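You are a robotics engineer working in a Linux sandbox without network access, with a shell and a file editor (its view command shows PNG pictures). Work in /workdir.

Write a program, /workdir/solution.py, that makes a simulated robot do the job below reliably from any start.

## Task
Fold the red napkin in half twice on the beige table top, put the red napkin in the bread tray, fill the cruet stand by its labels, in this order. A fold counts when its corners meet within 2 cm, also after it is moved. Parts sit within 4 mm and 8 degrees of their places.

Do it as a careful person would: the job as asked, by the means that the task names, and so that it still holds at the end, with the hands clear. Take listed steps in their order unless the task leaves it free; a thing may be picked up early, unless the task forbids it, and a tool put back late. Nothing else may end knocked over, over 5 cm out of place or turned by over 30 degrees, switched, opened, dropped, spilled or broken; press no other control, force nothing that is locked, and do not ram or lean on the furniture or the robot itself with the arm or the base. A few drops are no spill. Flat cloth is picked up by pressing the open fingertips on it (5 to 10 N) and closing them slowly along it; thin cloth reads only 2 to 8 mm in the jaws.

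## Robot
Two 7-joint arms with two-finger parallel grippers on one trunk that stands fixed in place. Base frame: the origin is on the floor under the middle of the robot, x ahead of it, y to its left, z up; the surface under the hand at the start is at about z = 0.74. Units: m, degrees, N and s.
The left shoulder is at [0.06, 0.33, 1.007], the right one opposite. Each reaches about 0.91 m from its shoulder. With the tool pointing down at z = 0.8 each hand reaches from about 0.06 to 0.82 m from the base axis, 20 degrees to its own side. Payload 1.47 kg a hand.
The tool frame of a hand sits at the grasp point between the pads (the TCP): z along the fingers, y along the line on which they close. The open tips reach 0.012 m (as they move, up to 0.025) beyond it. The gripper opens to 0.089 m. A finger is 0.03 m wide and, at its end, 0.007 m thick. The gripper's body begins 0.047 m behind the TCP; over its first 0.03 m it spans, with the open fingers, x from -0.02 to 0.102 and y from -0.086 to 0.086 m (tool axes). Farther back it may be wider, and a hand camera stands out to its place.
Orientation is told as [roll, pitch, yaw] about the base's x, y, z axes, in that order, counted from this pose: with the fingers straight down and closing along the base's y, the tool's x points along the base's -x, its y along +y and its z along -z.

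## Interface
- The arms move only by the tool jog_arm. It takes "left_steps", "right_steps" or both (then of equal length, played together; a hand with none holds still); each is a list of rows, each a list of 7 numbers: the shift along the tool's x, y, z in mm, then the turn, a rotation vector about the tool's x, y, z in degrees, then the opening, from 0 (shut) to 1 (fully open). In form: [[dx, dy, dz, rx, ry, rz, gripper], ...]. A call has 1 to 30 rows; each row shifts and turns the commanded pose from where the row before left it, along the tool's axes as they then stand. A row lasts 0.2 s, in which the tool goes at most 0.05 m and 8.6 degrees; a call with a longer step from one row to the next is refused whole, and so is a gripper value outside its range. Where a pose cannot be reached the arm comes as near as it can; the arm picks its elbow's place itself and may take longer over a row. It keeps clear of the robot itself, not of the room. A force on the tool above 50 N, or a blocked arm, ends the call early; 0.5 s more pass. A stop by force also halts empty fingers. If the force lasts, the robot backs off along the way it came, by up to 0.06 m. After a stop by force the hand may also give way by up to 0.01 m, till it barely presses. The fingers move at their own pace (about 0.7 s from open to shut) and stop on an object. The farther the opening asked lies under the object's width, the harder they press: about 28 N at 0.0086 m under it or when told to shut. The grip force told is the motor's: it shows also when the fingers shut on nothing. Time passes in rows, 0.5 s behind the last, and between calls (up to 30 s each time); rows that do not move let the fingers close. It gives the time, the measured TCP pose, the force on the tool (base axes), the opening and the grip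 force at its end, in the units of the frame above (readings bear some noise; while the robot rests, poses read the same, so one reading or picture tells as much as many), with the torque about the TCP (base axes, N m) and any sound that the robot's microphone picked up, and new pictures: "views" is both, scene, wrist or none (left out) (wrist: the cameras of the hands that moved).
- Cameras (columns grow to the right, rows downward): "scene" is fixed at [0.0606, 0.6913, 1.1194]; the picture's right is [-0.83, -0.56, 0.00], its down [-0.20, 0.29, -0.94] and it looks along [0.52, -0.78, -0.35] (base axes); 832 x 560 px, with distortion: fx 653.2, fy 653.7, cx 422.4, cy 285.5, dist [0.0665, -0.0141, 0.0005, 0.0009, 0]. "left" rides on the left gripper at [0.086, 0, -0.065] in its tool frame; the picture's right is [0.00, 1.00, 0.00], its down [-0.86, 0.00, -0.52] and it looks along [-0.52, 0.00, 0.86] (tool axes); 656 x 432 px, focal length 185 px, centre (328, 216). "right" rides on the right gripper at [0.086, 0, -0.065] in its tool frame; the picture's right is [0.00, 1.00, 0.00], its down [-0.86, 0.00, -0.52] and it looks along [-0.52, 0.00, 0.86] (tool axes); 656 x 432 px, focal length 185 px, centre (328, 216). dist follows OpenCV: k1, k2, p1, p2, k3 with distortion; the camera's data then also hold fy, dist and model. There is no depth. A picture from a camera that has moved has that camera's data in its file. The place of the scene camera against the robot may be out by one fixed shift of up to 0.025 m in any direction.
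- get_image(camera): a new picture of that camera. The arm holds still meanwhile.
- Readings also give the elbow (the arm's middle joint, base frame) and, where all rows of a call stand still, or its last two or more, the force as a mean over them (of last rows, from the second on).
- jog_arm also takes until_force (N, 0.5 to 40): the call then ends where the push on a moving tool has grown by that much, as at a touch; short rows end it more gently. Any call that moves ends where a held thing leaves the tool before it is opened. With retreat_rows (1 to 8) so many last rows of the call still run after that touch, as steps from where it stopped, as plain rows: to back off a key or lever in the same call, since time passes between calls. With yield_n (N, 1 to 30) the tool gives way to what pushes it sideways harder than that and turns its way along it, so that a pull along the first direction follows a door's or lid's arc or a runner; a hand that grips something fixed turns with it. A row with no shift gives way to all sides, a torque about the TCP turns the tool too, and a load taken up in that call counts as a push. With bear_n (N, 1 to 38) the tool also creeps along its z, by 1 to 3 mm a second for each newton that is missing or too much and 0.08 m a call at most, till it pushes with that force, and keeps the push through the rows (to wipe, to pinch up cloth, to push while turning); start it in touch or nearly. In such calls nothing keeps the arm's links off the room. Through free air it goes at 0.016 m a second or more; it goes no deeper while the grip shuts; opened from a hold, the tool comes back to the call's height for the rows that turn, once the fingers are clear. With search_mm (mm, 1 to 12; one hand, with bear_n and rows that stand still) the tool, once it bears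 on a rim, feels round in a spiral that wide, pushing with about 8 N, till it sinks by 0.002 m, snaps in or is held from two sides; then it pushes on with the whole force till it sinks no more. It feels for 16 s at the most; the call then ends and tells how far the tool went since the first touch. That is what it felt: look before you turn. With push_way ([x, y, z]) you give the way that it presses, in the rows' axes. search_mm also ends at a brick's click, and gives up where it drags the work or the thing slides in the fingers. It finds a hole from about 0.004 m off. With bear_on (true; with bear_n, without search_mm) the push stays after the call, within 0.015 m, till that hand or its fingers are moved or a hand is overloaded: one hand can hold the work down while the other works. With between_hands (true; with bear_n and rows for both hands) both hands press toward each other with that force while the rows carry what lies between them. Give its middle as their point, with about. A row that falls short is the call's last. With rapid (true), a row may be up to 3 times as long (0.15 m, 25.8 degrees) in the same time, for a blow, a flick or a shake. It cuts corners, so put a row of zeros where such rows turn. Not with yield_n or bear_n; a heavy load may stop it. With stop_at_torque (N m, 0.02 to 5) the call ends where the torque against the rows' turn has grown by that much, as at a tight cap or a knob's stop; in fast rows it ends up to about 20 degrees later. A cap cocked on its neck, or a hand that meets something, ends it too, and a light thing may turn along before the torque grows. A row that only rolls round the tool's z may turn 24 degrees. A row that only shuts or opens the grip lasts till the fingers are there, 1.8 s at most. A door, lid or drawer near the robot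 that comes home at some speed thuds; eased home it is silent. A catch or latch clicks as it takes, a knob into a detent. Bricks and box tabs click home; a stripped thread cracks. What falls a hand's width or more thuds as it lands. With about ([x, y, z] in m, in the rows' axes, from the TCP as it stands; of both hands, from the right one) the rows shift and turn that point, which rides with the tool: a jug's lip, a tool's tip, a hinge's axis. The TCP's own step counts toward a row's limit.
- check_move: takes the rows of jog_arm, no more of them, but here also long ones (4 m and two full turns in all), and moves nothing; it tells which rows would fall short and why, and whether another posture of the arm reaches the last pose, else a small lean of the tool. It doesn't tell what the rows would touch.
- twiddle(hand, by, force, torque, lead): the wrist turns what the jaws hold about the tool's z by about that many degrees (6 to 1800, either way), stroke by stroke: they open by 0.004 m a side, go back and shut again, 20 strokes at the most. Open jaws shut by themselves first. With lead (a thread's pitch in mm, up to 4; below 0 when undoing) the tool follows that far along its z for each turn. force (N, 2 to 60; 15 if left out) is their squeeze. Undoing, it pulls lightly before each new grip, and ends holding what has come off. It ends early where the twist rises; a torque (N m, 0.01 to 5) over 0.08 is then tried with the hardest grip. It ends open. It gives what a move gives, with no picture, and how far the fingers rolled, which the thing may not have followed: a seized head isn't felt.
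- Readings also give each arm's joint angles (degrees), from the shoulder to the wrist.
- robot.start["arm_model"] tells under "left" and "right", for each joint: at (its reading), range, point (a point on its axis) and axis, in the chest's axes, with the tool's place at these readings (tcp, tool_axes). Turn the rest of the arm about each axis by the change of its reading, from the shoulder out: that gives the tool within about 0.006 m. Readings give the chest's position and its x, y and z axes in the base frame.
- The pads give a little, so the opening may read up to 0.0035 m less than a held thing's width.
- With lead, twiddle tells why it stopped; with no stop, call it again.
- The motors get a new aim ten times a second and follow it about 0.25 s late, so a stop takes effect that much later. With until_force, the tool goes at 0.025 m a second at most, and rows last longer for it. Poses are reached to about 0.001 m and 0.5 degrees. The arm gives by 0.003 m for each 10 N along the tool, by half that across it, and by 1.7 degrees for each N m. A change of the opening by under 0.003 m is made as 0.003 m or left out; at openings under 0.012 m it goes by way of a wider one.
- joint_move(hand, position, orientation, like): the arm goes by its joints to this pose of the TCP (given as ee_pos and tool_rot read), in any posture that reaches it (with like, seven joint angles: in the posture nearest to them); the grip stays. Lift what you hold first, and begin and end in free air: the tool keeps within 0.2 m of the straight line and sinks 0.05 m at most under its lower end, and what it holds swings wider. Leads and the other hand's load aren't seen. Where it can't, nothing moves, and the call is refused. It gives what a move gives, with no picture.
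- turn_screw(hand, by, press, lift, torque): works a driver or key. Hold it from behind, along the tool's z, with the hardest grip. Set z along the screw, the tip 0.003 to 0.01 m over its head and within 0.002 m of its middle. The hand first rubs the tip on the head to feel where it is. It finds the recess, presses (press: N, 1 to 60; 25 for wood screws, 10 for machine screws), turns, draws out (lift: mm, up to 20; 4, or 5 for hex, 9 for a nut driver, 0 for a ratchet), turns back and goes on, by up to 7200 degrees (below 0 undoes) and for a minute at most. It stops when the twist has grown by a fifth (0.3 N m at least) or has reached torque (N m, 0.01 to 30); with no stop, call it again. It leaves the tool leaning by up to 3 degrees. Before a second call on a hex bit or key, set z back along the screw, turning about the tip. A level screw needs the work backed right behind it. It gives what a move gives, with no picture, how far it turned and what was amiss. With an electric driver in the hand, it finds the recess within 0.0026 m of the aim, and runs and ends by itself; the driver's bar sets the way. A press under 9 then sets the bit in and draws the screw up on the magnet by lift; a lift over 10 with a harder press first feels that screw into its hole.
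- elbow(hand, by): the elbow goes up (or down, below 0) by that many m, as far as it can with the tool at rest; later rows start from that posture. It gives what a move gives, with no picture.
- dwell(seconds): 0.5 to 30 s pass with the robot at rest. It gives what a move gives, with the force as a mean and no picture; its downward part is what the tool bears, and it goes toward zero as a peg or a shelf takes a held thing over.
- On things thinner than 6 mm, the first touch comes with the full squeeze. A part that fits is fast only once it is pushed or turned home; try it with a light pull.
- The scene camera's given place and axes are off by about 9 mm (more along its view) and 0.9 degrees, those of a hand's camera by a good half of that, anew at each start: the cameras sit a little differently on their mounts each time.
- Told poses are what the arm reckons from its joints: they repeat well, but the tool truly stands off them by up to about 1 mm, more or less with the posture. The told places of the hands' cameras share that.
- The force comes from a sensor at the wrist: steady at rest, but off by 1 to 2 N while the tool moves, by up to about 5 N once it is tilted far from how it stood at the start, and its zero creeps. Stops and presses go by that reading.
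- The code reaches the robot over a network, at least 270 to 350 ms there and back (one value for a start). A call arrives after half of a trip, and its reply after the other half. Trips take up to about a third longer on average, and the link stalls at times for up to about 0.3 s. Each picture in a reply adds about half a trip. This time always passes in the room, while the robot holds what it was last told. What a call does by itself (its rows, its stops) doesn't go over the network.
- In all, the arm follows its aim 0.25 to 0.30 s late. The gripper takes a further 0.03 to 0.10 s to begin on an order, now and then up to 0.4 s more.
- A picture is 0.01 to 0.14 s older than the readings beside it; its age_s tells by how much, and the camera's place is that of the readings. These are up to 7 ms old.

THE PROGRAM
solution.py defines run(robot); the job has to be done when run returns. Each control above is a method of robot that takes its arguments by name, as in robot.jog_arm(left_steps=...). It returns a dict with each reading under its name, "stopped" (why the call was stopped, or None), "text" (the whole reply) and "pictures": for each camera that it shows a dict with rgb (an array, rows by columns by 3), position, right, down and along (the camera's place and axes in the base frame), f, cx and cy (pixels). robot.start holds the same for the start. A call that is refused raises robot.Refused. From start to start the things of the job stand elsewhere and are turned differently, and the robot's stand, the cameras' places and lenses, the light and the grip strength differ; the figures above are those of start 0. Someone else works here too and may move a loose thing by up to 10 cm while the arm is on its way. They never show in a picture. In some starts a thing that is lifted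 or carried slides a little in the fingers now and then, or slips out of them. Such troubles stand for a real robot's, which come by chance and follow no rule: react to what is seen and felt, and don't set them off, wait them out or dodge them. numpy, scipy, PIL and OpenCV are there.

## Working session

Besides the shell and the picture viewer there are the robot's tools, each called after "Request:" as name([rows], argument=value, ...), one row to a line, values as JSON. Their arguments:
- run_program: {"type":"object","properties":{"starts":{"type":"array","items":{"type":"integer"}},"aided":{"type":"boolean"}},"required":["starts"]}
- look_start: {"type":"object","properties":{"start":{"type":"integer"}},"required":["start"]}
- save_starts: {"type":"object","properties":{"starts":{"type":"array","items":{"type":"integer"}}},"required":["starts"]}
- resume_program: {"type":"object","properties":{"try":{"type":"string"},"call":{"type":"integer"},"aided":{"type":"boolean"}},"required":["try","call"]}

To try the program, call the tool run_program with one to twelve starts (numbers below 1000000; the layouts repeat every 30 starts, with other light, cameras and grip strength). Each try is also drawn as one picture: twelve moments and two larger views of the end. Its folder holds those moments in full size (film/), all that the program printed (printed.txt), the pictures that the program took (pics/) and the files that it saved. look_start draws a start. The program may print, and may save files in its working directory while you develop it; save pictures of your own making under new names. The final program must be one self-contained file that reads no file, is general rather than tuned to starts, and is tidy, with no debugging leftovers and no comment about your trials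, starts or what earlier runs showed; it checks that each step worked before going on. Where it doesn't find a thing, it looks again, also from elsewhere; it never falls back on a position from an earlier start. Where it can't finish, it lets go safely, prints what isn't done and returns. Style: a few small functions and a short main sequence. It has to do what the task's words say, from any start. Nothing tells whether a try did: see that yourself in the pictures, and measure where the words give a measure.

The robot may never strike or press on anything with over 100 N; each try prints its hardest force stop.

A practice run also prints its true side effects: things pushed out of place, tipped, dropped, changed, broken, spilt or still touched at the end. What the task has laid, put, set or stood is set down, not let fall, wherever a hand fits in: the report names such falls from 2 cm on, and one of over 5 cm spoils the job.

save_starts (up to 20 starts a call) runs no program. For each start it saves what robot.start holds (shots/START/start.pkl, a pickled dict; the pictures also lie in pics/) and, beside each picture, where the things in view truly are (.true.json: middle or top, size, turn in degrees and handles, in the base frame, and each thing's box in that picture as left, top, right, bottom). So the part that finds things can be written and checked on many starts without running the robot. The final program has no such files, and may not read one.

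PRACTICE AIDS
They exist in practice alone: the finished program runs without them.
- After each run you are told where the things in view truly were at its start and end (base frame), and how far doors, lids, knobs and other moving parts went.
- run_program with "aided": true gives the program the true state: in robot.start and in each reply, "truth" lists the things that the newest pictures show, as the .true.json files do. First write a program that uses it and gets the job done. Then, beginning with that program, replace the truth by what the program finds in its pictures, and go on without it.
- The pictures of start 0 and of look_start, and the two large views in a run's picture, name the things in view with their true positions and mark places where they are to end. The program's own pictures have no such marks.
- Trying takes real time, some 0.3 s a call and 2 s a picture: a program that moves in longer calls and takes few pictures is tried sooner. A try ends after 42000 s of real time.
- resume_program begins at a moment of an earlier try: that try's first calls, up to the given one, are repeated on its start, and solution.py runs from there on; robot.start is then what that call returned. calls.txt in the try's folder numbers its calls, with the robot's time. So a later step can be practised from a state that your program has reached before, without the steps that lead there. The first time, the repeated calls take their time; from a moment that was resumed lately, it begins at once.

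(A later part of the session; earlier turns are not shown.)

Request:
run_program(starts=[883,884,881,888,870,873,871,874,872,885,875,887], aided=true)

```text
start 883: the program ran to its end; ended at 830 s after 323 calls; force stops 1, the hardest at 50 N; side effects: none; picture: runs/039_start883/film.png
truly, at the start (base frame, m): red napkin middle [0.446, 0.169, 0.759], its own corners [[0.352, 0.255, 0.749], [0.43, 0.173, 0.741], [0.53, 0.142, 0.741], [0.408, 0.207, 0.782]], 22% lying open; beige table top top [0.56, 0.0, 0.74], turned -90.0 degrees; set basket top [0.417, -0.212, 0.744], turned -89.0 degrees; salt cellar middle [0.507, -0.036, 0.771], turned 113.0 degrees; pepper pot middle [0.663, -0.13, 0.771], turned -96.0 degrees; oil cruet middle [0.604, -0.282, 0.787], turned -145.0 degrees; vinegar cruet middle [0.602, -0.163, 0.787], turned -114.0 degrees; herb shaker middle [0.531, 0.279, 0.771], turned 79.0 degrees; bread tray middle [0.417, -0.212, 0.757], turned -89.0 degrees; cruet stand middle [0.612, 0.03, 0.752], turned -90.0 degrees
truly, at the end (base frame, m): red napkin middle [0.373, -0.214, 0.749], its own corners [[0.437, -0.125, 0.745], [0.442, -0.133, 0.748], [0.434, -0.115, 0.745], [0.411, -0.116, 0.746]], 25% lying open; beige table top top [0.56, 0.0, 0.74], turned -90.0 degrees; set basket top [0.387, -0.216, 0.744], turned -83.0 degrees; salt cellar middle [0.243, -0.104, 0.771], turned 116.0 degrees; pepper pot middle [0.663, -0.13, 0.771], turned -96.0 degrees; oil cruet middle [0.604, -0.282, 0.787], turned -145.0 degrees; vinegar cruet middle [0.602, -0.163, 0.787], turned -114.0 degrees; herb shaker middle [0.623, 0.277, 0.771], turned 79.0 degrees; bread tray middle [0.387, -0.216, 0.757], turned -83.0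 degrees; cruet stand middle [0.612, 0.03, 0.752], turned -90.0 degrees; cruet set leaflet middle [0.807, -0.042, 0.873], turned -90.0 degrees
truly, parts that move: dough mixer speed dial turns from 0 (shut) to 120 (open) degrees: 0 at the start, 0 to 0 on the way, 0 at the end; dough mixer guard turns from 0 (shut) to 80 (open) degrees: 0 at the start, 0 to 0 on the way, 0 at the end; dough mixer hook turns from 0 (shut) to 180 (open) degrees: 0 at the start, 0 to 0 on the way, 0 at the end; drinks fridge door turns from 0 (shut) to 112 (open) degrees: 0 at the start, 0 to 0 on the way, 0 at the end

start 884: the program ran to its end; ended at 918 s after 373 calls; force stops 1, the hardest at 51 N; side effects: none; picture: runs/039_start884/film.png
truly, at the start (base frame, m): red napkin middle [0.393, 0.077, 0.758], its own corners [[0.304, 0.144, 0.751], [0.37, 0.093, 0.741], [0.492, 0.019, 0.741], [0.353, 0.138, 0.785]], 24% lying open; beige table top top [0.56, 0.0, 0.74], turned -90.0 degrees; set basket top [0.377, -0.209, 0.744], turned -96.0 degrees; salt cellar middle [0.659, -0.314, 0.771], turned 84.0 degrees; pepper pot middle [0.497, -0.04, 0.771], turned 136.0 degrees; oil cruet middle [0.579, -0.142, 0.787], turned 70.0 degrees; vinegar cruet middle [0.653, -0.18, 0.787], turned 63.0 degrees; herb shaker middle [0.575, 0.253, 0.771], turned -165.0 degrees; drinks fridge door middle [0.33, -0.687, 0.956], turned to 0.0 degrees (shut 0.0, open 112.0); drink can middle [0.519, -0.689, 0.852], turned -90.0 degrees; drink can middle [0.52, -0.598, 0.852], turned -92.0 degrees; drink can middle [0.518, -0.51, 0.852], turned -91.0 degrees; drink can middle [0.6, -0.691, 0.852], turned -92.0 degrees; drink can middle [0.599, -0.6, 0.852], turned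 -92.0 degrees; cruet stand middle [0.612, 0.03, 0.752], turned -90.0 degrees; drink can middle [0.598, -0.509, 0.852], turned -90.0 degrees
truly, at the end (base frame, m): red napkin middle [0.349, -0.223, 0.748], its own corners [[0.433, -0.151, 0.746], [0.423, -0.15, 0.745], [0.424, -0.149, 0.747], [0.429, -0.145, 0.748]], 25% lying open; beige table top top [0.56, 0.0, 0.74], turned -90.0 degrees; set basket top [0.351, -0.242, 0.744], turned -93.0 degrees; salt cellar middle [0.659, -0.314, 0.771], turned 84.0 degrees; pepper pot middle [0.558, -0.224, 0.771], turned 128.0 degrees; oil cruet middle [0.579, -0.142, 0.787], turned 70.0 degrees; vinegar cruet middle [0.653, -0.18, 0.787], turned 63.0 degrees; herb shaker middle [0.617, 0.257, 0.771], turned -162.0 degrees; bread tray middle [0.351, -0.242, 0.757], turned -93.0 degrees; cruet stand middle [0.612, 0.03, 0.752], turned -90.0 degrees; cruet set leaflet middle [0.803, 0.001, 0.873], turned -86.0 degrees
truly, parts that move: drinks fridge door turns from 0 (shut) to 112 (open) degrees: 0 at the start, 0 to 0 on the way, 0 at the end; dough mixer speed dial turns from 0 (shut) to 120 (open) degrees: 0 at the start, 0 to 0 on the way, 0 at the end; dough mixer guard turns from 0 (shut) to 80 (open) degrees: 0 at the start, 0 to 0 on the way, 0 at the end

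start 881: the program ran to its end; ended at 765 s after 322 calls; force stops 1, the hardest at 95 N; side effects: none; picture: runs/039_start881/film.png
truly, at the start (base frame, m): red napkin middle [0.425, 0.067, 0.757], its own corners [[0.343, 0.159, 0.741], [0.401, 0.073, 0.74], [0.515, 0.021, 0.741], [0.408, 0.085, 0.783]], 22% lying open; beige table top top [0.61, -0.05, 0.74], turned -90.0 degrees; set basket top [0.442, -0.247, 0.744], turned -100.0 degrees; salt cellar middle [0.667, -0.357, 0.771], turned 146.0 degrees; pepper pot middle [0.711, -0.293, 0.771], turned -166.0 degrees; oil cruet middle [0.63, -0.258, 0.787], turned 99.0 degrees; vinegar cruet middle [0.645, -0.204, 0.787], turned 86.0 degrees; herb shaker middle [0.567, 0.05, 0.771], turned 76.0 degrees; bread tray middle [0.442, -0.247, 0.757], turned -100.0 degrees; cruet stand middle [0.662, -0.02, 0.752], turned -90.0 degrees; cruet set leaflet middle [0.869, -0.05, 0.873], turned -90.0 degrees
truly, at the end (base frame, m): red napkin middle [0.364, 0.099, 0.751], its own corners [[0.312, -0.036, 0.76], [0.316, -0.016, 0.761], [0.538, 0.113, 0.752], [0.335, 0.287, 0.762]], 41% lying open; beige table top top [0.61, -0.05, 0.74], turned -90.0 degrees; set basket top [0.459, -0.258, 0.744], turned -104.0 degrees; salt cellar middle [0.667, -0.357, 0.771], turned 146.0 degrees; pepper pot middle [0.711, -0.293, 0.771], turned -166.0 degrees; oil cruet middle [0.63, -0.258, 0.787], turned 99.0 degrees; vinegar cruet middle [0.645, -0.204, 0.787], turned 86.0 degrees; herb shaker middle [0.673, 0.172, 0.771], turned 86.0 degrees; bread tray middle [0.459, -0.258, 0.757], turned -104.0 degrees; cruet stand middle [0.663, -0.022, 0.752], turned -90.0 degrees
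truly, parts that move: dough mixer speed dial turns from 0 (shut) to 120 (open) degrees: 0 at the start, 0 to 0 on the way, 0 at the end; dough mixer guard turns from 0 (shut) to 80 (open) degrees: 0 at the start, 0 to 0 on the way, 0 at the end

start 888: the program ran to its end; ended at 676 s after 269 calls; force stops 0; side effects: none; picture: runs/039_start888/film.png
truly, at the start (base frame, m): red napkin middle [0.413, 0.097, 0.76], its own corners [[0.339, 0.199, 0.748], [0.389, 0.103, 0.742], [0.506, 0.021, 0.741], [0.404, 0.146, 0.757]], 21% lying open; beige table top top [0.61, -0.05, 0.74], turned -90.0 degrees; set basket top [0.411, -0.236, 0.744], turned -71.0 degrees; salt cellar middle [0.662, -0.291, 0.771], turned 133.0 degrees; pepper pot middle [0.625, 0.159, 0.771], turned 139.0 degrees; oil cruet middle [0.63, -0.371, 0.787], turned -171.0 degrees; vinegar cruet middle [0.663, -0.197, 0.787], turned 26.0 degrees; herb shaker middle [0.514, 0.213, 0.771], turned 177.0 degrees; bread tray middle [0.411, -0.236, 0.757], turned -71.0 degrees; cruet stand middle [0.662, -0.02, 0.752], turned -90.0 degrees
truly, at the end (base frame, m): red napkin middle [0.428, 0.136, 0.743], its own corners [[0.284, -0.039, 0.75], [0.59, 0.006, 0.76], [0.571, 0.313, 0.745], [0.311, 0.253, 0.747]], 87% lying open; beige table top top [0.61, -0.05, 0.74], turned -90.0 degrees; set basket top [0.431, -0.244, 0.744], turned -75.0 degrees; salt cellar middle [0.662, -0.291, 0.771], turned 133.0 degrees; pepper pot middle [0.676, 0.166, 0.771], turned 141.0 degrees; oil cruet middle [0.63, -0.371, 0.787], turned -171.0 degrees; vinegar cruet middle [0.663, -0.197, 0.787], turned 26.0 degrees; herb shaker middle [0.677, 0.246, 0.771], turned -177.0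 degrees; bread tray middle [0.431, -0.244, 0.757], turned -75.0 degrees; cruet stand middle [0.662, -0.02, 0.752], turned -90.0 degrees
truly, parts that move: dough mixer speed dial turns from 0 (shut) to 120 (open) degrees: 0 at the start, 0 to 0 on the way, 0 at the end; dough mixer guard turns from 0 (shut) to 80 (open) degrees: 0 at the start, 0 to 0 on the way, 0 at the end; dough mixer hook turns from 0 (shut) to 180 (open) degrees: 0 at the start, 0 to 0 on the way, 0 at the end

start 870: the program ran to its end; ended at 640 s after 246 calls; force stops 1, the hardest at 50 N; side effects: none; picture: runs/039_start870/film.png
truly, at the start (base frame, m): red napkin middle [0.484, 0.128, 0.76], its own corners [[0.366, 0.164, 0.757], [0.454, 0.118, 0.741], [0.6, 0.097, 0.741], [0.422, 0.185, 0.765]], 20% lying open; beige table top top [0.66, -0.05, 0.74], turned -90.0 degrees; set basket top [0.433, -0.25, 0.744], turned -89.0 degrees; salt cellar middle [0.845, -0.327, 0.771], turned -75.0 degrees; pepper pot middle [0.484, -0.07, 0.771], turned -162.0 degrees; oil cruet middle [0.678, -0.252, 0.787], turned 99.0 degrees; vinegar cruet middle [0.734, -0.206, 0.787], turned 173.0 degrees; herb shaker middle [0.726, 0.165, 0.771], turned -127.0 degrees; bread tray middle [0.433, -0.25, 0.757], turned -89.0 degrees; cruet stand middle [0.712, -0.02, 0.752], turned -90.0 degrees
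truly, at the end (base frame, m): red napkin middle [0.465, -0.252, 0.748], its own corners [[0.394, -0.171, 0.751], [0.392, -0.168, 0.749], [0.393, -0.168, 0.746], [0.395, -0.168, 0.745]], 25% lying open; beige table top top [0.66, -0.05, 0.74], turned -90.0 degrees; set basket top [0.458, -0.265, 0.744], turned -94.0 degrees; salt cellar middle [0.845, -0.327, 0.771], turned -75.0 degrees; pepper pot middle [0.624, -0.151, 0.771], turned -176.0 degrees; oil cruet middle [0.678, -0.252, 0.787], turned 99.0 degrees; vinegar cruet middle [0.734, -0.206, 0.787], turned 173.0 degrees; herb shaker middle [0.726, 0.165, 0.771], turned -127.0 degrees; bread tray middle [0.458, -0.265, 0.757], turned -94.0 degrees; cruet stand middle [0.712, -0.02, 0.752], turned -90.0 degrees
truly, parts that move: dough mixer speed dial turns from 0 (shut) to 120 (open) degrees: 0 at the start, 0 to 0 on the way, 0 at the end; dough mixer guard turns from 0 (shut) to 80 (open) degrees: 0 at the start, 0 to 0 on the way, 0 at the end

start 873: the program ran to its end; ended at 912 s after 344 calls; force stops 0; side effects: none; picture: runs/039_start873/film.png
truly, at the start (base frame, m): red napkin middle [0.467, 0.093, 0.761], its own corners [[0.35, 0.122, 0.741], [0.433, 0.074, 0.741], [0.56, 0.084, 0.741], [0.43, 0.146, 0.768]], 19% lying open; beige table top top [0.66, -0.05, 0.74], turned -90.0 degrees; set basket top [0.458, -0.262, 0.744], turned -94.0 degrees; salt cellar middle [0.56, -0.088, 0.771], turned -109.0 degrees; pepper pot middle [0.725, -0.352, 0.771], turned 103.0 degrees; oil cruet middle [0.668, -0.259, 0.787], turned 60.0 degrees; vinegar cruet middle [0.685, -0.187, 0.787], turned 110.0 degrees; herb shaker middle [0.609, 0.151, 0.771], turned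 -154.0 degrees; bread tray middle [0.458, -0.262, 0.757], turned -94.0 degrees; cruet stand middle [0.712, -0.02, 0.752], turned -90.0 degrees; cruet set leaflet middle [0.873, 0.004, 0.873], turned -87.0 degrees
truly, at the end (base frame, m): red napkin middle [0.464, -0.265, 0.75], its own corners [[0.544, -0.214, 0.761], [0.497, -0.219, 0.763], [0.511, -0.204, 0.767], [0.529, -0.206, 0.745]], 24% lying open; beige table top top [0.66, -0.05, 0.74], turned -90.0 degrees; set basket top [0.444, -0.311, 0.744], turned -96.0 degrees; salt cellar middle [0.648, -0.347, 0.771], turned -106.0 degrees; pepper pot middle [0.725, -0.352, 0.771], turned 103.0 degrees; oil cruet middle [0.668, -0.259, 0.787], turned 60.0 degrees; vinegar cruet middle [0.685, -0.187, 0.787], turned 110.0 degrees; herb shaker middle [0.729, 0.171, 0.771], turned -150.0 degrees; bread tray middle [0.444, -0.311, 0.757], turned -96.0 degrees; cruet stand middle [0.712, -0.02, 0.752], turned -90.0 degrees; cruet set leaflet middle [0.873, 0.004, 0.873], turned -87.0 degrees
truly, parts that move: dough mixer speed dial turns from 0 (shut) to 120 (open) degrees: 0 at the start, 0 to 0 on the way, 0 at the end; dough mixer guard turns from 0 (shut) to 80 (open) degrees: 0 at the start, 0 to 0 on the way, 0 at the end

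start 871: the program ran to its end; ended at 973 s after 406 calls; force stops 0; side effects: none; picture: runs/039_start871/film.png
truly, at the start (base frame, m): red napkin middle [0.507, 0.167, 0.759], its own corners [[0.457, 0.264, 0.741], [0.476, 0.171, 0.741], [0.603, 0.084, 0.741], [0.451, 0.238, 0.762]], 22% lying open; beige table top top [0.66, 0.0, 0.74], turned -90.0 degrees; set basket top [0.439, -0.19, 0.744], turned -84.0 degrees; salt cellar middle [0.614, 0.001, 0.771], turned -131.0 degrees; pepper pot middle [0.605, -0.167, 0.771], turned 161.0 degrees; oil cruet middle [0.733, -0.163, 0.787], turned 67.0 degrees; vinegar cruet middle [0.625, -0.089, 0.787], turned 116.0 degrees; herb shaker middle [0.751, 0.2, 0.771], turned -86.0 degrees; bread tray middle [0.439, -0.19, 0.757], turned -84.0 degrees; cruet stand middle [0.712, 0.03, 0.752], turned -90.0 degrees
truly, at the end (base frame, m): red napkin middle [0.422, 0.136, 0.745], its own corners [[0.497, 0.23, 0.741], [0.467, 0.225, 0.741], [0.477, 0.225, 0.741], [0.494, 0.216, 0.744]], 25% lying open; beige table top top [0.66, 0.0, 0.74], turned -90.0 degrees; set basket top [0.466, -0.2, 0.744], turned -90.0 degrees; salt cellar middle [0.622, -0.098, 0.771], turned -139.0 degrees; pepper pot middle [0.605, -0.167, 0.771], turned 161.0 degrees; oil cruet middle [0.733, -0.163, 0.787], turned 67.0 degrees; vinegar cruet middle [0.664, -0.217, 0.787], turned 118.0 degrees; herb shaker middle [0.751, 0.2, 0.771], turned -86.0 degrees; cruet stand middle [0.712, 0.03, 0.752], turned -90.0 degrees; dough mixer guard middle [0.55, 0.503, 0.583], turned to 0.0 degrees (shut 0.0, open 80.0); dough mixer speed dial middle [0.638, 0.557, 0.68], turned to 0.0 degrees (shut 0.0, open 120.0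)
truly, parts that move: dough mixer speed dial turns from 0 (shut) to 120 (open) degrees: 0 at the start, 0 to 0 on the way, 0 at the end; dough mixer guard turns from 0 (shut) to 80 (open) degrees: 0 at the start, 0 to 0 on the way, 0 at the end

start 874: the program ran to its end; ended at 716 s after 282 calls; force stops 1, the hardest at 62 N; side effects: none; picture: runs/039_start874/film.png
truly, at the start (base frame, m): red napkin middle [0.54, 0.117, 0.76], its own corners [[0.482, 0.213, 0.741], [0.521, 0.121, 0.742], [0.597, 0.065, 0.741], [0.531, 0.183, 0.772]], 20% lying open; beige table top top [0.66, 0.0, 0.74], turned -90.0 degrees; set basket top [0.418, -0.205, 0.744], turned -88.0 degrees; salt cellar middle [0.676, -0.221, 0.771], turned 168.0 degrees; pepper pot middle [0.788, -0.119, 0.771], turned 105.0 degrees; oil cruet middle [0.673, -0.284, 0.787], turned -171.0 degrees; vinegar cruet middle [0.64, -0.142, 0.787], turned 119.0 degrees; herb shaker middle [0.62, 0.285, 0.771], turned -38.0 degrees; bread tray middle [0.418, -0.205, 0.757], turned -88.0 degrees; cruet stand middle [0.712, 0.03, 0.752], turned -90.0 degrees
truly, at the end (base frame, m): red napkin middle [0.414, 0.203, 0.749], its own corners [[0.357, 0.079, 0.744], [0.428, 0.144, 0.753], [0.434, 0.338, 0.762], [0.58, 0.224, 0.742]], 36% lying open; beige table top top [0.66, 0.0, 0.74], turned -90.0 degrees; set basket top [0.409, -0.224, 0.744], turned -83.0 degrees; salt cellar middle [0.676, -0.221, 0.771], turned 168.0 degrees; pepper pot middle [0.788, -0.119, 0.771], turned 105.0 degrees; oil cruet middle [0.673, -0.284, 0.787], turned -171.0 degrees; vinegar cruet middle [0.64, -0.142, 0.787], turned 119.0 degrees; herb shaker middle [0.724, 0.281,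 0.771], turned -37.0 degrees; bread tray middle [0.409, -0.224, 0.757], turned -83.0 degrees; cruet stand middle [0.712, 0.03, 0.752], turned -90.0 degrees
truly, parts that move: dough mixer speed dial turns from 0 (shut) to 120 (open) degrees: 0 at the start, 0 to 0 on the way, 0 at the end; dough mixer guard turns from 0 (shut) to 80 (open) degrees: 0 at the start, 0 to 0 on the way, 0 at the end; drinks fridge door turns from 0 (shut) to 112 (open) degrees: 0 at the start, 0 to 0 on the way, 0 at the end

start 872: the program ran to its end; ended at 346 s after 138 calls; force stops 0; side effects: none; picture: runs/039_start872/film.png
truly, at the start (base frame, m): red napkin middle [0.492, 0.121, 0.761], its own corners [[0.439, 0.245, 0.741], [0.483, 0.132, 0.742], [0.54, 0.003, 0.741], [0.455, 0.18, 0.783]], 23% lying open; beige table top top [0.61, 0.05, 0.74], turned -90.0 degrees; set basket top [0.396, -0.092, 0.744], turned -92.0 degrees; salt cellar middle [0.608, -0.255, 0.771], turned -102.0 degrees; pepper pot middle [0.609, -0.092, 0.771], turned -144.0 degrees; oil cruet middle [0.678, -0.17, 0.787], turned 132.0 degrees; vinegar cruet middle [0.733, -0.106, 0.787], turned -111.0 degrees; herb shaker middle [0.697, 0.284, 0.771], turned 16.0 degrees; drinks fridge door middle [0.38, -0.637, 0.956], turned to -0.0 degrees (shut 0.0, open 112.0); drink can middle [0.57, -0.548, 0.852], turned -92.0 degrees; drink can middle [0.568, -0.46, 0.852], turned -91.0 degrees; drink can middle [0.569, -0.639, 0.852], turned -90.0 degrees; drink can middle [0.649, -0.55, 0.852], turned -92.0 degrees; drink can middle [0.648, -0.459, 0.852], turned -90.0 degrees; bread tray middle [0.396, -0.092, 0.757], turned -92.0 degrees; drink can middle [0.65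, -0.641, 0.852], turned -92.0 degrees
truly, at the end (base frame, m): red napkin middle [0.422, 0.303, 0.753], its own corners [[0.441, 0.267, 0.759], [0.335, 0.26, 0.746], [0.407, 0.369, 0.742], [0.413, 0.232, 0.741]], 19% lying open; beige table top top [0.61, 0.05, 0.74], turned -90.0 degrees; set basket top [0.396, -0.092, 0.744], turned -92.0 degrees; salt cellar middle [0.608, -0.255, 0.771], turned -102.0 degrees; pepper pot middle [0.609, -0.092, 0.771], turned -144.0 degrees; oil cruet middle [0.678, -0.17, 0.787], turned 132.0 degrees; vinegar cruet middle [0.733, -0.106, 0.787], turned -111.0 degrees; herb shaker middle [0.697, 0.284, 0.771], turned 16.0 degrees; bread tray middle [0.396, -0.092, 0.757], turned -92.0 degrees; cruet stand middle [0.662, 0.08, 0.752], turned -90.0 degrees
truly, parts that move: drinks fridge door turns from 0 (shut) to 112 (open) degrees: -0 at the start, -0 to -0 on the way, -0 at the end; dough mixer speed dial turns from 0 (shut) to 120 (open) degrees: 0 at the start, 0 to 0 on the way, 0 at the end; dough mixer guard turns from 0 (shut) to 80 (open) degrees: 0 at the start, 0 to 0 on the way, 0 at the end

start 885: the program ran to its end; ended at 785 s after 290 calls; force stops 0; side effects: none; picture: runs/039_start885/film.png
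truly, at the start (base frame, m): red napkin middle [0.494, 0.176, 0.758], its own corners [[0.4, 0.266, 0.759], [0.472, 0.192, 0.741], [0.584, 0.123, 0.741], [0.462, 0.236, 0.772]], 22% lying open; beige table top top [0.66, 0.05, 0.74], turned -90.0 degrees; set basket top [0.427, -0.15, 0.744], turned -93.0 degrees; salt cellar middle [0.653, -0.237, 0.771], turned -123.0 degrees; pepper pot middle [0.619, -0.002, 0.771], turned 119.0 degrees; oil cruet middle [0.724, -0.211, 0.787], turned -72.0 degrees; vinegar cruet middle [0.668, -0.09, 0.787], turned 39.0 degrees; herb shaker middle [0.733, 0.26, 0.771], turned 95.0 degrees; bread tray middle [0.427, -0.15, 0.757], turned -93.0 degrees; cruet stand middle [0.712, 0.08, 0.752], turned -90.0 degrees
truly, at the end (base frame, m): red napkin middle [0.475, 0.217, 0.743], its own corners [[0.61, 0.028, 0.746], [0.648, 0.342, 0.758], [0.408, 0.394, 0.743], [0.292, 0.09, 0.741]], 87% lying open; beige table top top [0.66, 0.05, 0.74], turned -90.0 degrees; set basket top [0.427, -0.15, 0.744], turned -93.0 degrees; salt cellar middle [0.653, -0.237, 0.771], turned -123.0 degrees; pepper pot middle [0.604, -0.131, 0.771], turned 109.0 degrees; oil cruet middle [0.724, -0.211, 0.787], turned -72.0 degrees; vinegar cruet middle [0.668, -0.09, 0.787], turned 39.0 degrees; herb shaker middle [0.733, 0.26, 0.771], turned 95.0 degrees; cruet stand middle [0.712, 0.08, 0.752], turned -90.0 degrees; bread tray middle [0.427, -0.15, 0.757], turned -93.0 degrees; cruet set leaflet middle [0.915, 0.066, 0.873], turned -90.0 degrees
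truly, parts that move: dough mixer speed dial turns from 0 (shut) to 120 (open) degrees: 0 at the start, 0 to 0 on the way, 0 at the end; dough mixer guard turns from 0 (shut) to 80 (open) degrees: 0 at the start, 0 to 0 on the way, 0 at the end

start 875: the program ran to its end; ended at 707 s after 281 calls; force stops 0; side effects: none; picture: runs/039_start875/film.png
truly, at the start (base frame, m): red napkin middle [0.54, 0.045, 0.756], its own corners [[0.464, 0.149, 0.741], [0.516, 0.055, 0.741], [0.602, -0.012, 0.741], [0.682, 0.09, 0.741]], 29% lying open; beige table top top [0.71, -0.05, 0.74], turned -90.0 degrees; set basket top [0.521, -0.199, 0.744], turned -87.0 degrees; salt cellar middle [0.645, -0.359, 0.771], turned 109.0 degrees; pepper pot middle [0.685, -0.263, 0.771], turned 114.0 degrees; oil cruet middle [0.757, -0.271, 0.787], turned 80.0 degrees; vinegar cruet middle [0.722, -0.188, 0.787], turned 12.0 degrees; herb shaker middle [0.666, -0.044, 0.771], turned 174.0 degrees; bread tray middle [0.521, -0.199, 0.757], turned -87.0 degrees; cruet stand middle [0.762, -0.02, 0.752], turned -90.0 degrees
truly, at the end (base frame, m): red napkin middle [0.5, 0.116, 0.743], its own corners [[0.375, -0.033, 0.742], [0.64, -0.063, 0.75], [0.666, 0.257, 0.768], [0.358, 0.288, 0.744]], 88% lying open; beige table top top [0.71, -0.05, 0.74], turned -90.0 degrees; set basket top [0.546, -0.216, 0.744], turned -91.0 degrees; salt cellar middle [0.645, -0.359, 0.771], turned 109.0 degrees; pepper pot middle [0.685, -0.263, 0.771], turned 114.0 degrees; oil cruet middle [0.757, -0.271, 0.787], turned 80.0 degrees; vinegar cruet middle [0.722, -0.188, 0.787], turned 12.0 degrees; herb shaker middle [0.772, 0.17, 0.771], turned 178.0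 degrees; bread tray middle [0.546, -0.216, 0.757], turned -91.0 degrees; cruet stand middle [0.762, -0.02, 0.752], turned -90.0 degrees
truly, parts that move: dough mixer speed dial turns from 0 (shut) to 120 (open) degrees: 0 at the start, 0 to 0 on the way, 0 at the end; dough mixer guard turns from 0 (shut) to 80 (open) degrees: 0 at the start, 0 to 0 on the way, 0 at the end

start 887: the program ran to its end; ended at 795 s after 330 calls; force stops 1, the hardest at 50 N; side effects: none; picture: runs/039_start887/film.png
truly, at the start (base frame, m): red napkin middle [0.545, 0.187, 0.76], its own corners [[0.465, 0.278, 0.76], [0.532, 0.192, 0.741], [0.619, 0.13, 0.741], [0.526, 0.249, 0.773]], 19% lying open; beige table top top [0.71, 0.05, 0.74], turned -90.0 degrees; set basket top [0.486, -0.132, 0.744], turned -92.0 degrees; salt cellar middle [0.678, 0.048, 0.771], turned -162.0 degrees; pepper pot middle [0.684, -0.012, 0.771], turned 153.0 degrees; oil cruet middle [0.662, -0.261, 0.787], turned -123.0 degrees; vinegar cruet middle [0.712, -0.108, 0.787], turned 172.0 degrees; herb shaker middle [0.699, 0.256, 0.771], turned -66.0 degrees; drinks fridge door middle [0.48, -0.637, 0.956], turned to 0.0 degrees (shut 0.0, open 112.0); drink can middle [0.67, -0.548, 0.852], turned -92.0 degrees; drink can middle [0.669, -0.639, 0.852], turned -90.0 degrees; drink can middle [0.668, -0.46, 0.852], turned -91.0 degrees; bread tray middle [0.486, -0.132, 0.757], turned -92.0 degrees; drink can middle [0.749, -0.549, 0.852], turned -92.0 degrees; drink can middle [0.75, -0.641, 0.852], turned -92.0 degrees; drink can middle [0.748, -0.459, 0.852], turned -90.0 degrees
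truly, at the end (base frame, m): red napkin middle [0.529, 0.215, 0.744], its own corners [[0.673, 0.094, 0.741], [0.42, 0.135, 0.749], [0.372, 0.387, 0.747], [0.635, 0.357, 0.741]], 82% lying open; beige table top top [0.71, 0.05, 0.74], turned -90.0 degrees; set basket top [0.508, -0.163, 0.744], turned -90.0 degrees; salt cellar middle [0.671, -0.169, 0.771], turned -162.0 degrees; pepper pot middle [0.672, -0.048, 0.771], turned 149.0 degrees; oil cruet middle [0.662, -0.261, 0.787], turned -123.0 degrees; vinegar cruet middle [0.712, -0.108, 0.787], turned 172.0 degrees; herb shaker middle [0.772, 0.271, 0.771], turned -65.0 degrees; bread tray middle [0.508, -0.163, 0.757], turned -90.0 degrees; cruet stand middle [0.762, 0.08, 0.752], turned -90.0 degrees
truly, parts that move: drinks fridge door turns from 0 (shut) to 112 (open) degrees: 0 at the start, 0 to 0 on the way, 0 at the end; dough mixer speed dial turns from 0 (shut) to 120 (open) degrees: 0 at the start, 0 to 0 on the way, 0 at the end; dough mixer guard turns from 0 (shut) to 80 (open) degrees: 0 at the start, 0 to 0 on the way, 0 at the end
```

```bash
cd /workdir; ls; ls runs | tail -15; wc -l src/*.py w/x13.py; cat w/x13.py
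```

```text
mk.sh
pics
runs
shots
solution.py
src
src_030
src_031
src_032
src_033
src_034
src_035
src_036
src_037
src_038
start0
w
038_start864
038_start865
038_start867
039_start870
039_start871
039_start872
039_start873
039_start874
039_start875
039_start881
039_start883
039_start884
039_start885
039_start887
039_start888
  185 src/a_base.py
  212 src/b_rig.py
  174 src/c_find.py
  152 src/d_napkin.py
   79 src/dev.py
  276 src/e_cruets.py
  649 src/f_cloth.py
   63 src/g_main.py
   64 w/x13.py
 1854 total
CAP=2900
def slack(rig): return 1.8
def spread_mm(): c=np.array(TRUTH['red napkin']['own_corners']); return 1000*norm(c[:,None]-c).max()
def timecap(extra=0):
    if time.time()-_t0>CAP+extra: raise Failed('wall cap')
def push(rig,sc,kind,ways,i,depth,floor):
    c=np.array(TRUTH['red napkin']['own_corners'])[:,:2]; way=ways[i]; edge=(c@ways.T).max(0)@ways-.012*ways[1-i]
    face=round(1000*(edge@way-depth)); L='left'
    if kind in('blade','broom'):
        pose=astride(rig,edge+.017*way,way,floor+.003)
        if kind=='broom': pose=rig.arms[L].in_reach(vec(edge+.021*way,floor+.005+FINGERTIP,pose[3],17*way))
        if room_for(*hand_balls(pose[:3],tool_axes(pose),.004),sc.obstacles('tray'))<.002: return log('NOROOM')
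        if not touch_down(rig,{L:pose},.004): return log('NOTOUCH')
        rig.move({L:[dict(rows=4),dict(by=vec(-(depth+(.008 if kind=='blade' else .012))*way,0),rows=6),dict(rows=2)]},bear_n=4)
    else:
        inner=.042 if kind=='pin' else .04; pose=astride(rig,edge-inner*way,way,floor)
        if room_for(*hand_balls(pose[:3]+vec(.025*way,0),tool_axes(pose),.05),sc.obstacles('tray'))<.002: return log('NOROOM')
        close_astride(rig,{L:pose},way,np.linspace(inner+.008,inner-depth if kind=='pin' else .012,7 if kind=='pin' else 10),.003,-1,6)
        if kind=='grip': face=round(1000*(edge@way-.028))
    state('at',ways,kind,i,'face',face,'z',round(1000*(rig.pose(L)[2]-floor-FINGERTIP),1))
    if kind=='grip': rig.move({L:[dict(by=(0,0,.01)),dict(opening=.022,rows=2),dict(by=(0,0,.05),rows=3)]})
    else: rig.move({L:[dict(by=vec(.003*way,.008)),dict(by=(0,0,.05),rows=3)]})
    state('up',ways,kind,i,'face',face)
def pat(rig,ways,floor):
    c=np.array(TRUTH['red napkin']['own_corners'])[:,:2]; pose=astride(rig,c.mean(0)-.018*ways.sum(0),ways[0],floor+.008)
    if touch_down(rig,{'left':pose},.004): rig.move({'left':dict(rows=6)},bear_n=8); rig.move({'left':dict(by=(0,0,.06),rows=3)})
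    state('pat',ways)
def seen(rig,sc,middle,ways,floor,tag):
    CNT['s']=CNT.get('s',0)+1; napkin,corners=inspect(rig,sc,middle,ways,floor); gap=norm(corners[:,None]-corners).max()
    log('GAP',round(1000*gap),((corners-corners[-1])@ways.T*1000).round().tolist(),round(napkin.area,3),'call',rig.robot.calls); state(tag,ways)
    rig.move({'left':dict(z=.86)}); return napkin
KINDS=['blade','pin','broom','blade','pin','grip']
def trial(rig,sc,middle,ways,floor,k):
    for j in range(2):
        kind=KINDS[(k+j)%6]
        if j==0 and kind=='grip' and floor==TABLE_Z: kind='pin'
        for i in (0,1): push(rig,sc,kind,ways,i,.015,floor)
        napkin=seen(rig,sc,np.array(TRUTH['red napkin']['centre'][:2]),ways,floor,'seen')
    pat(rig,ways,floor); return seen(rig,sc,np.array(TRUTH['red napkin']['centre'][:2]),ways,floor,'seen')
def cycle(rig,sc,facing,picky):
    ends=spread(rig,sc,facing,picky); timecap(-500)
    hem=first_fold(rig,sc,ends)
    if hem is None: return None,True
    log('F2 start t',rig.reading['time']); state('f1',np.array([heading(wrap(bearing(hem)+90,0,180)),hem]))
    hem_gap(rig,hem); c=np.array(TRUTH['red napkin']['own_corners'])[LAB]
    if max(norm(c[0]-c[1]),norm(c[2]-c[3]))>.04 or not (held:=pinch_middle(rig,sc,hem)): return hem,False
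    middle,op=second_fold(rig,sc,*held); ways=np.array([op,left_of(op)*np.sign(left_of(op)@hem)])
    napkin=seen(rig,sc,middle,ways,TABLE_Z,'layA'); k=LANE+CNT.get('c',0); CNT['c']=CNT.get('c',0)+1
    if spread_mm()>65: gather(rig,sc.spread); return op,False
    napkin=trial(rig,sc,middle,ways,TABLE_Z,k); timecap()
    WAYS[0]=ways=ways@turned((sc.tray[2]+90-bearing(ways[0]))*UP)[:2,:2].T; VAR['aside']=-.014*ways[1]
    if not put_in_tray(rig,sc,napkin,op): gather(rig,sc.spread); return ways[0],False
    seen(rig,sc,sc.tray[:2],ways,TABLE_Z+.004,'tray'); log('TRAYPOS',(1000*ways@sc.tray[:2]).round())
    if spread_mm()<65: trial(rig,sc,sc.tray[:2],ways,TABLE_Z+.004,k+1)
    rig.call('dwell',seconds=5); state('later'); timecap(-1000)
    take_out(rig,sc,ways.sum(0)); return None,False
def run(robot):
    global WALL,LANE
    rig=devrig(robot); spy=rig.robot; WALL=CAP-600; LANE=(START-870)//30*5+START%30
    try:
        spy.tag='cal'; find_bearings(rig)
        sc=make_room(rig,survey(rig)); log('ROOM t',rig.reading['time']); gather(rig,sc.spread); st=None,False
        for j in range(30): st=cycle(rig,sc,*st)
    except Exception: log(traceback.format_exc())
```

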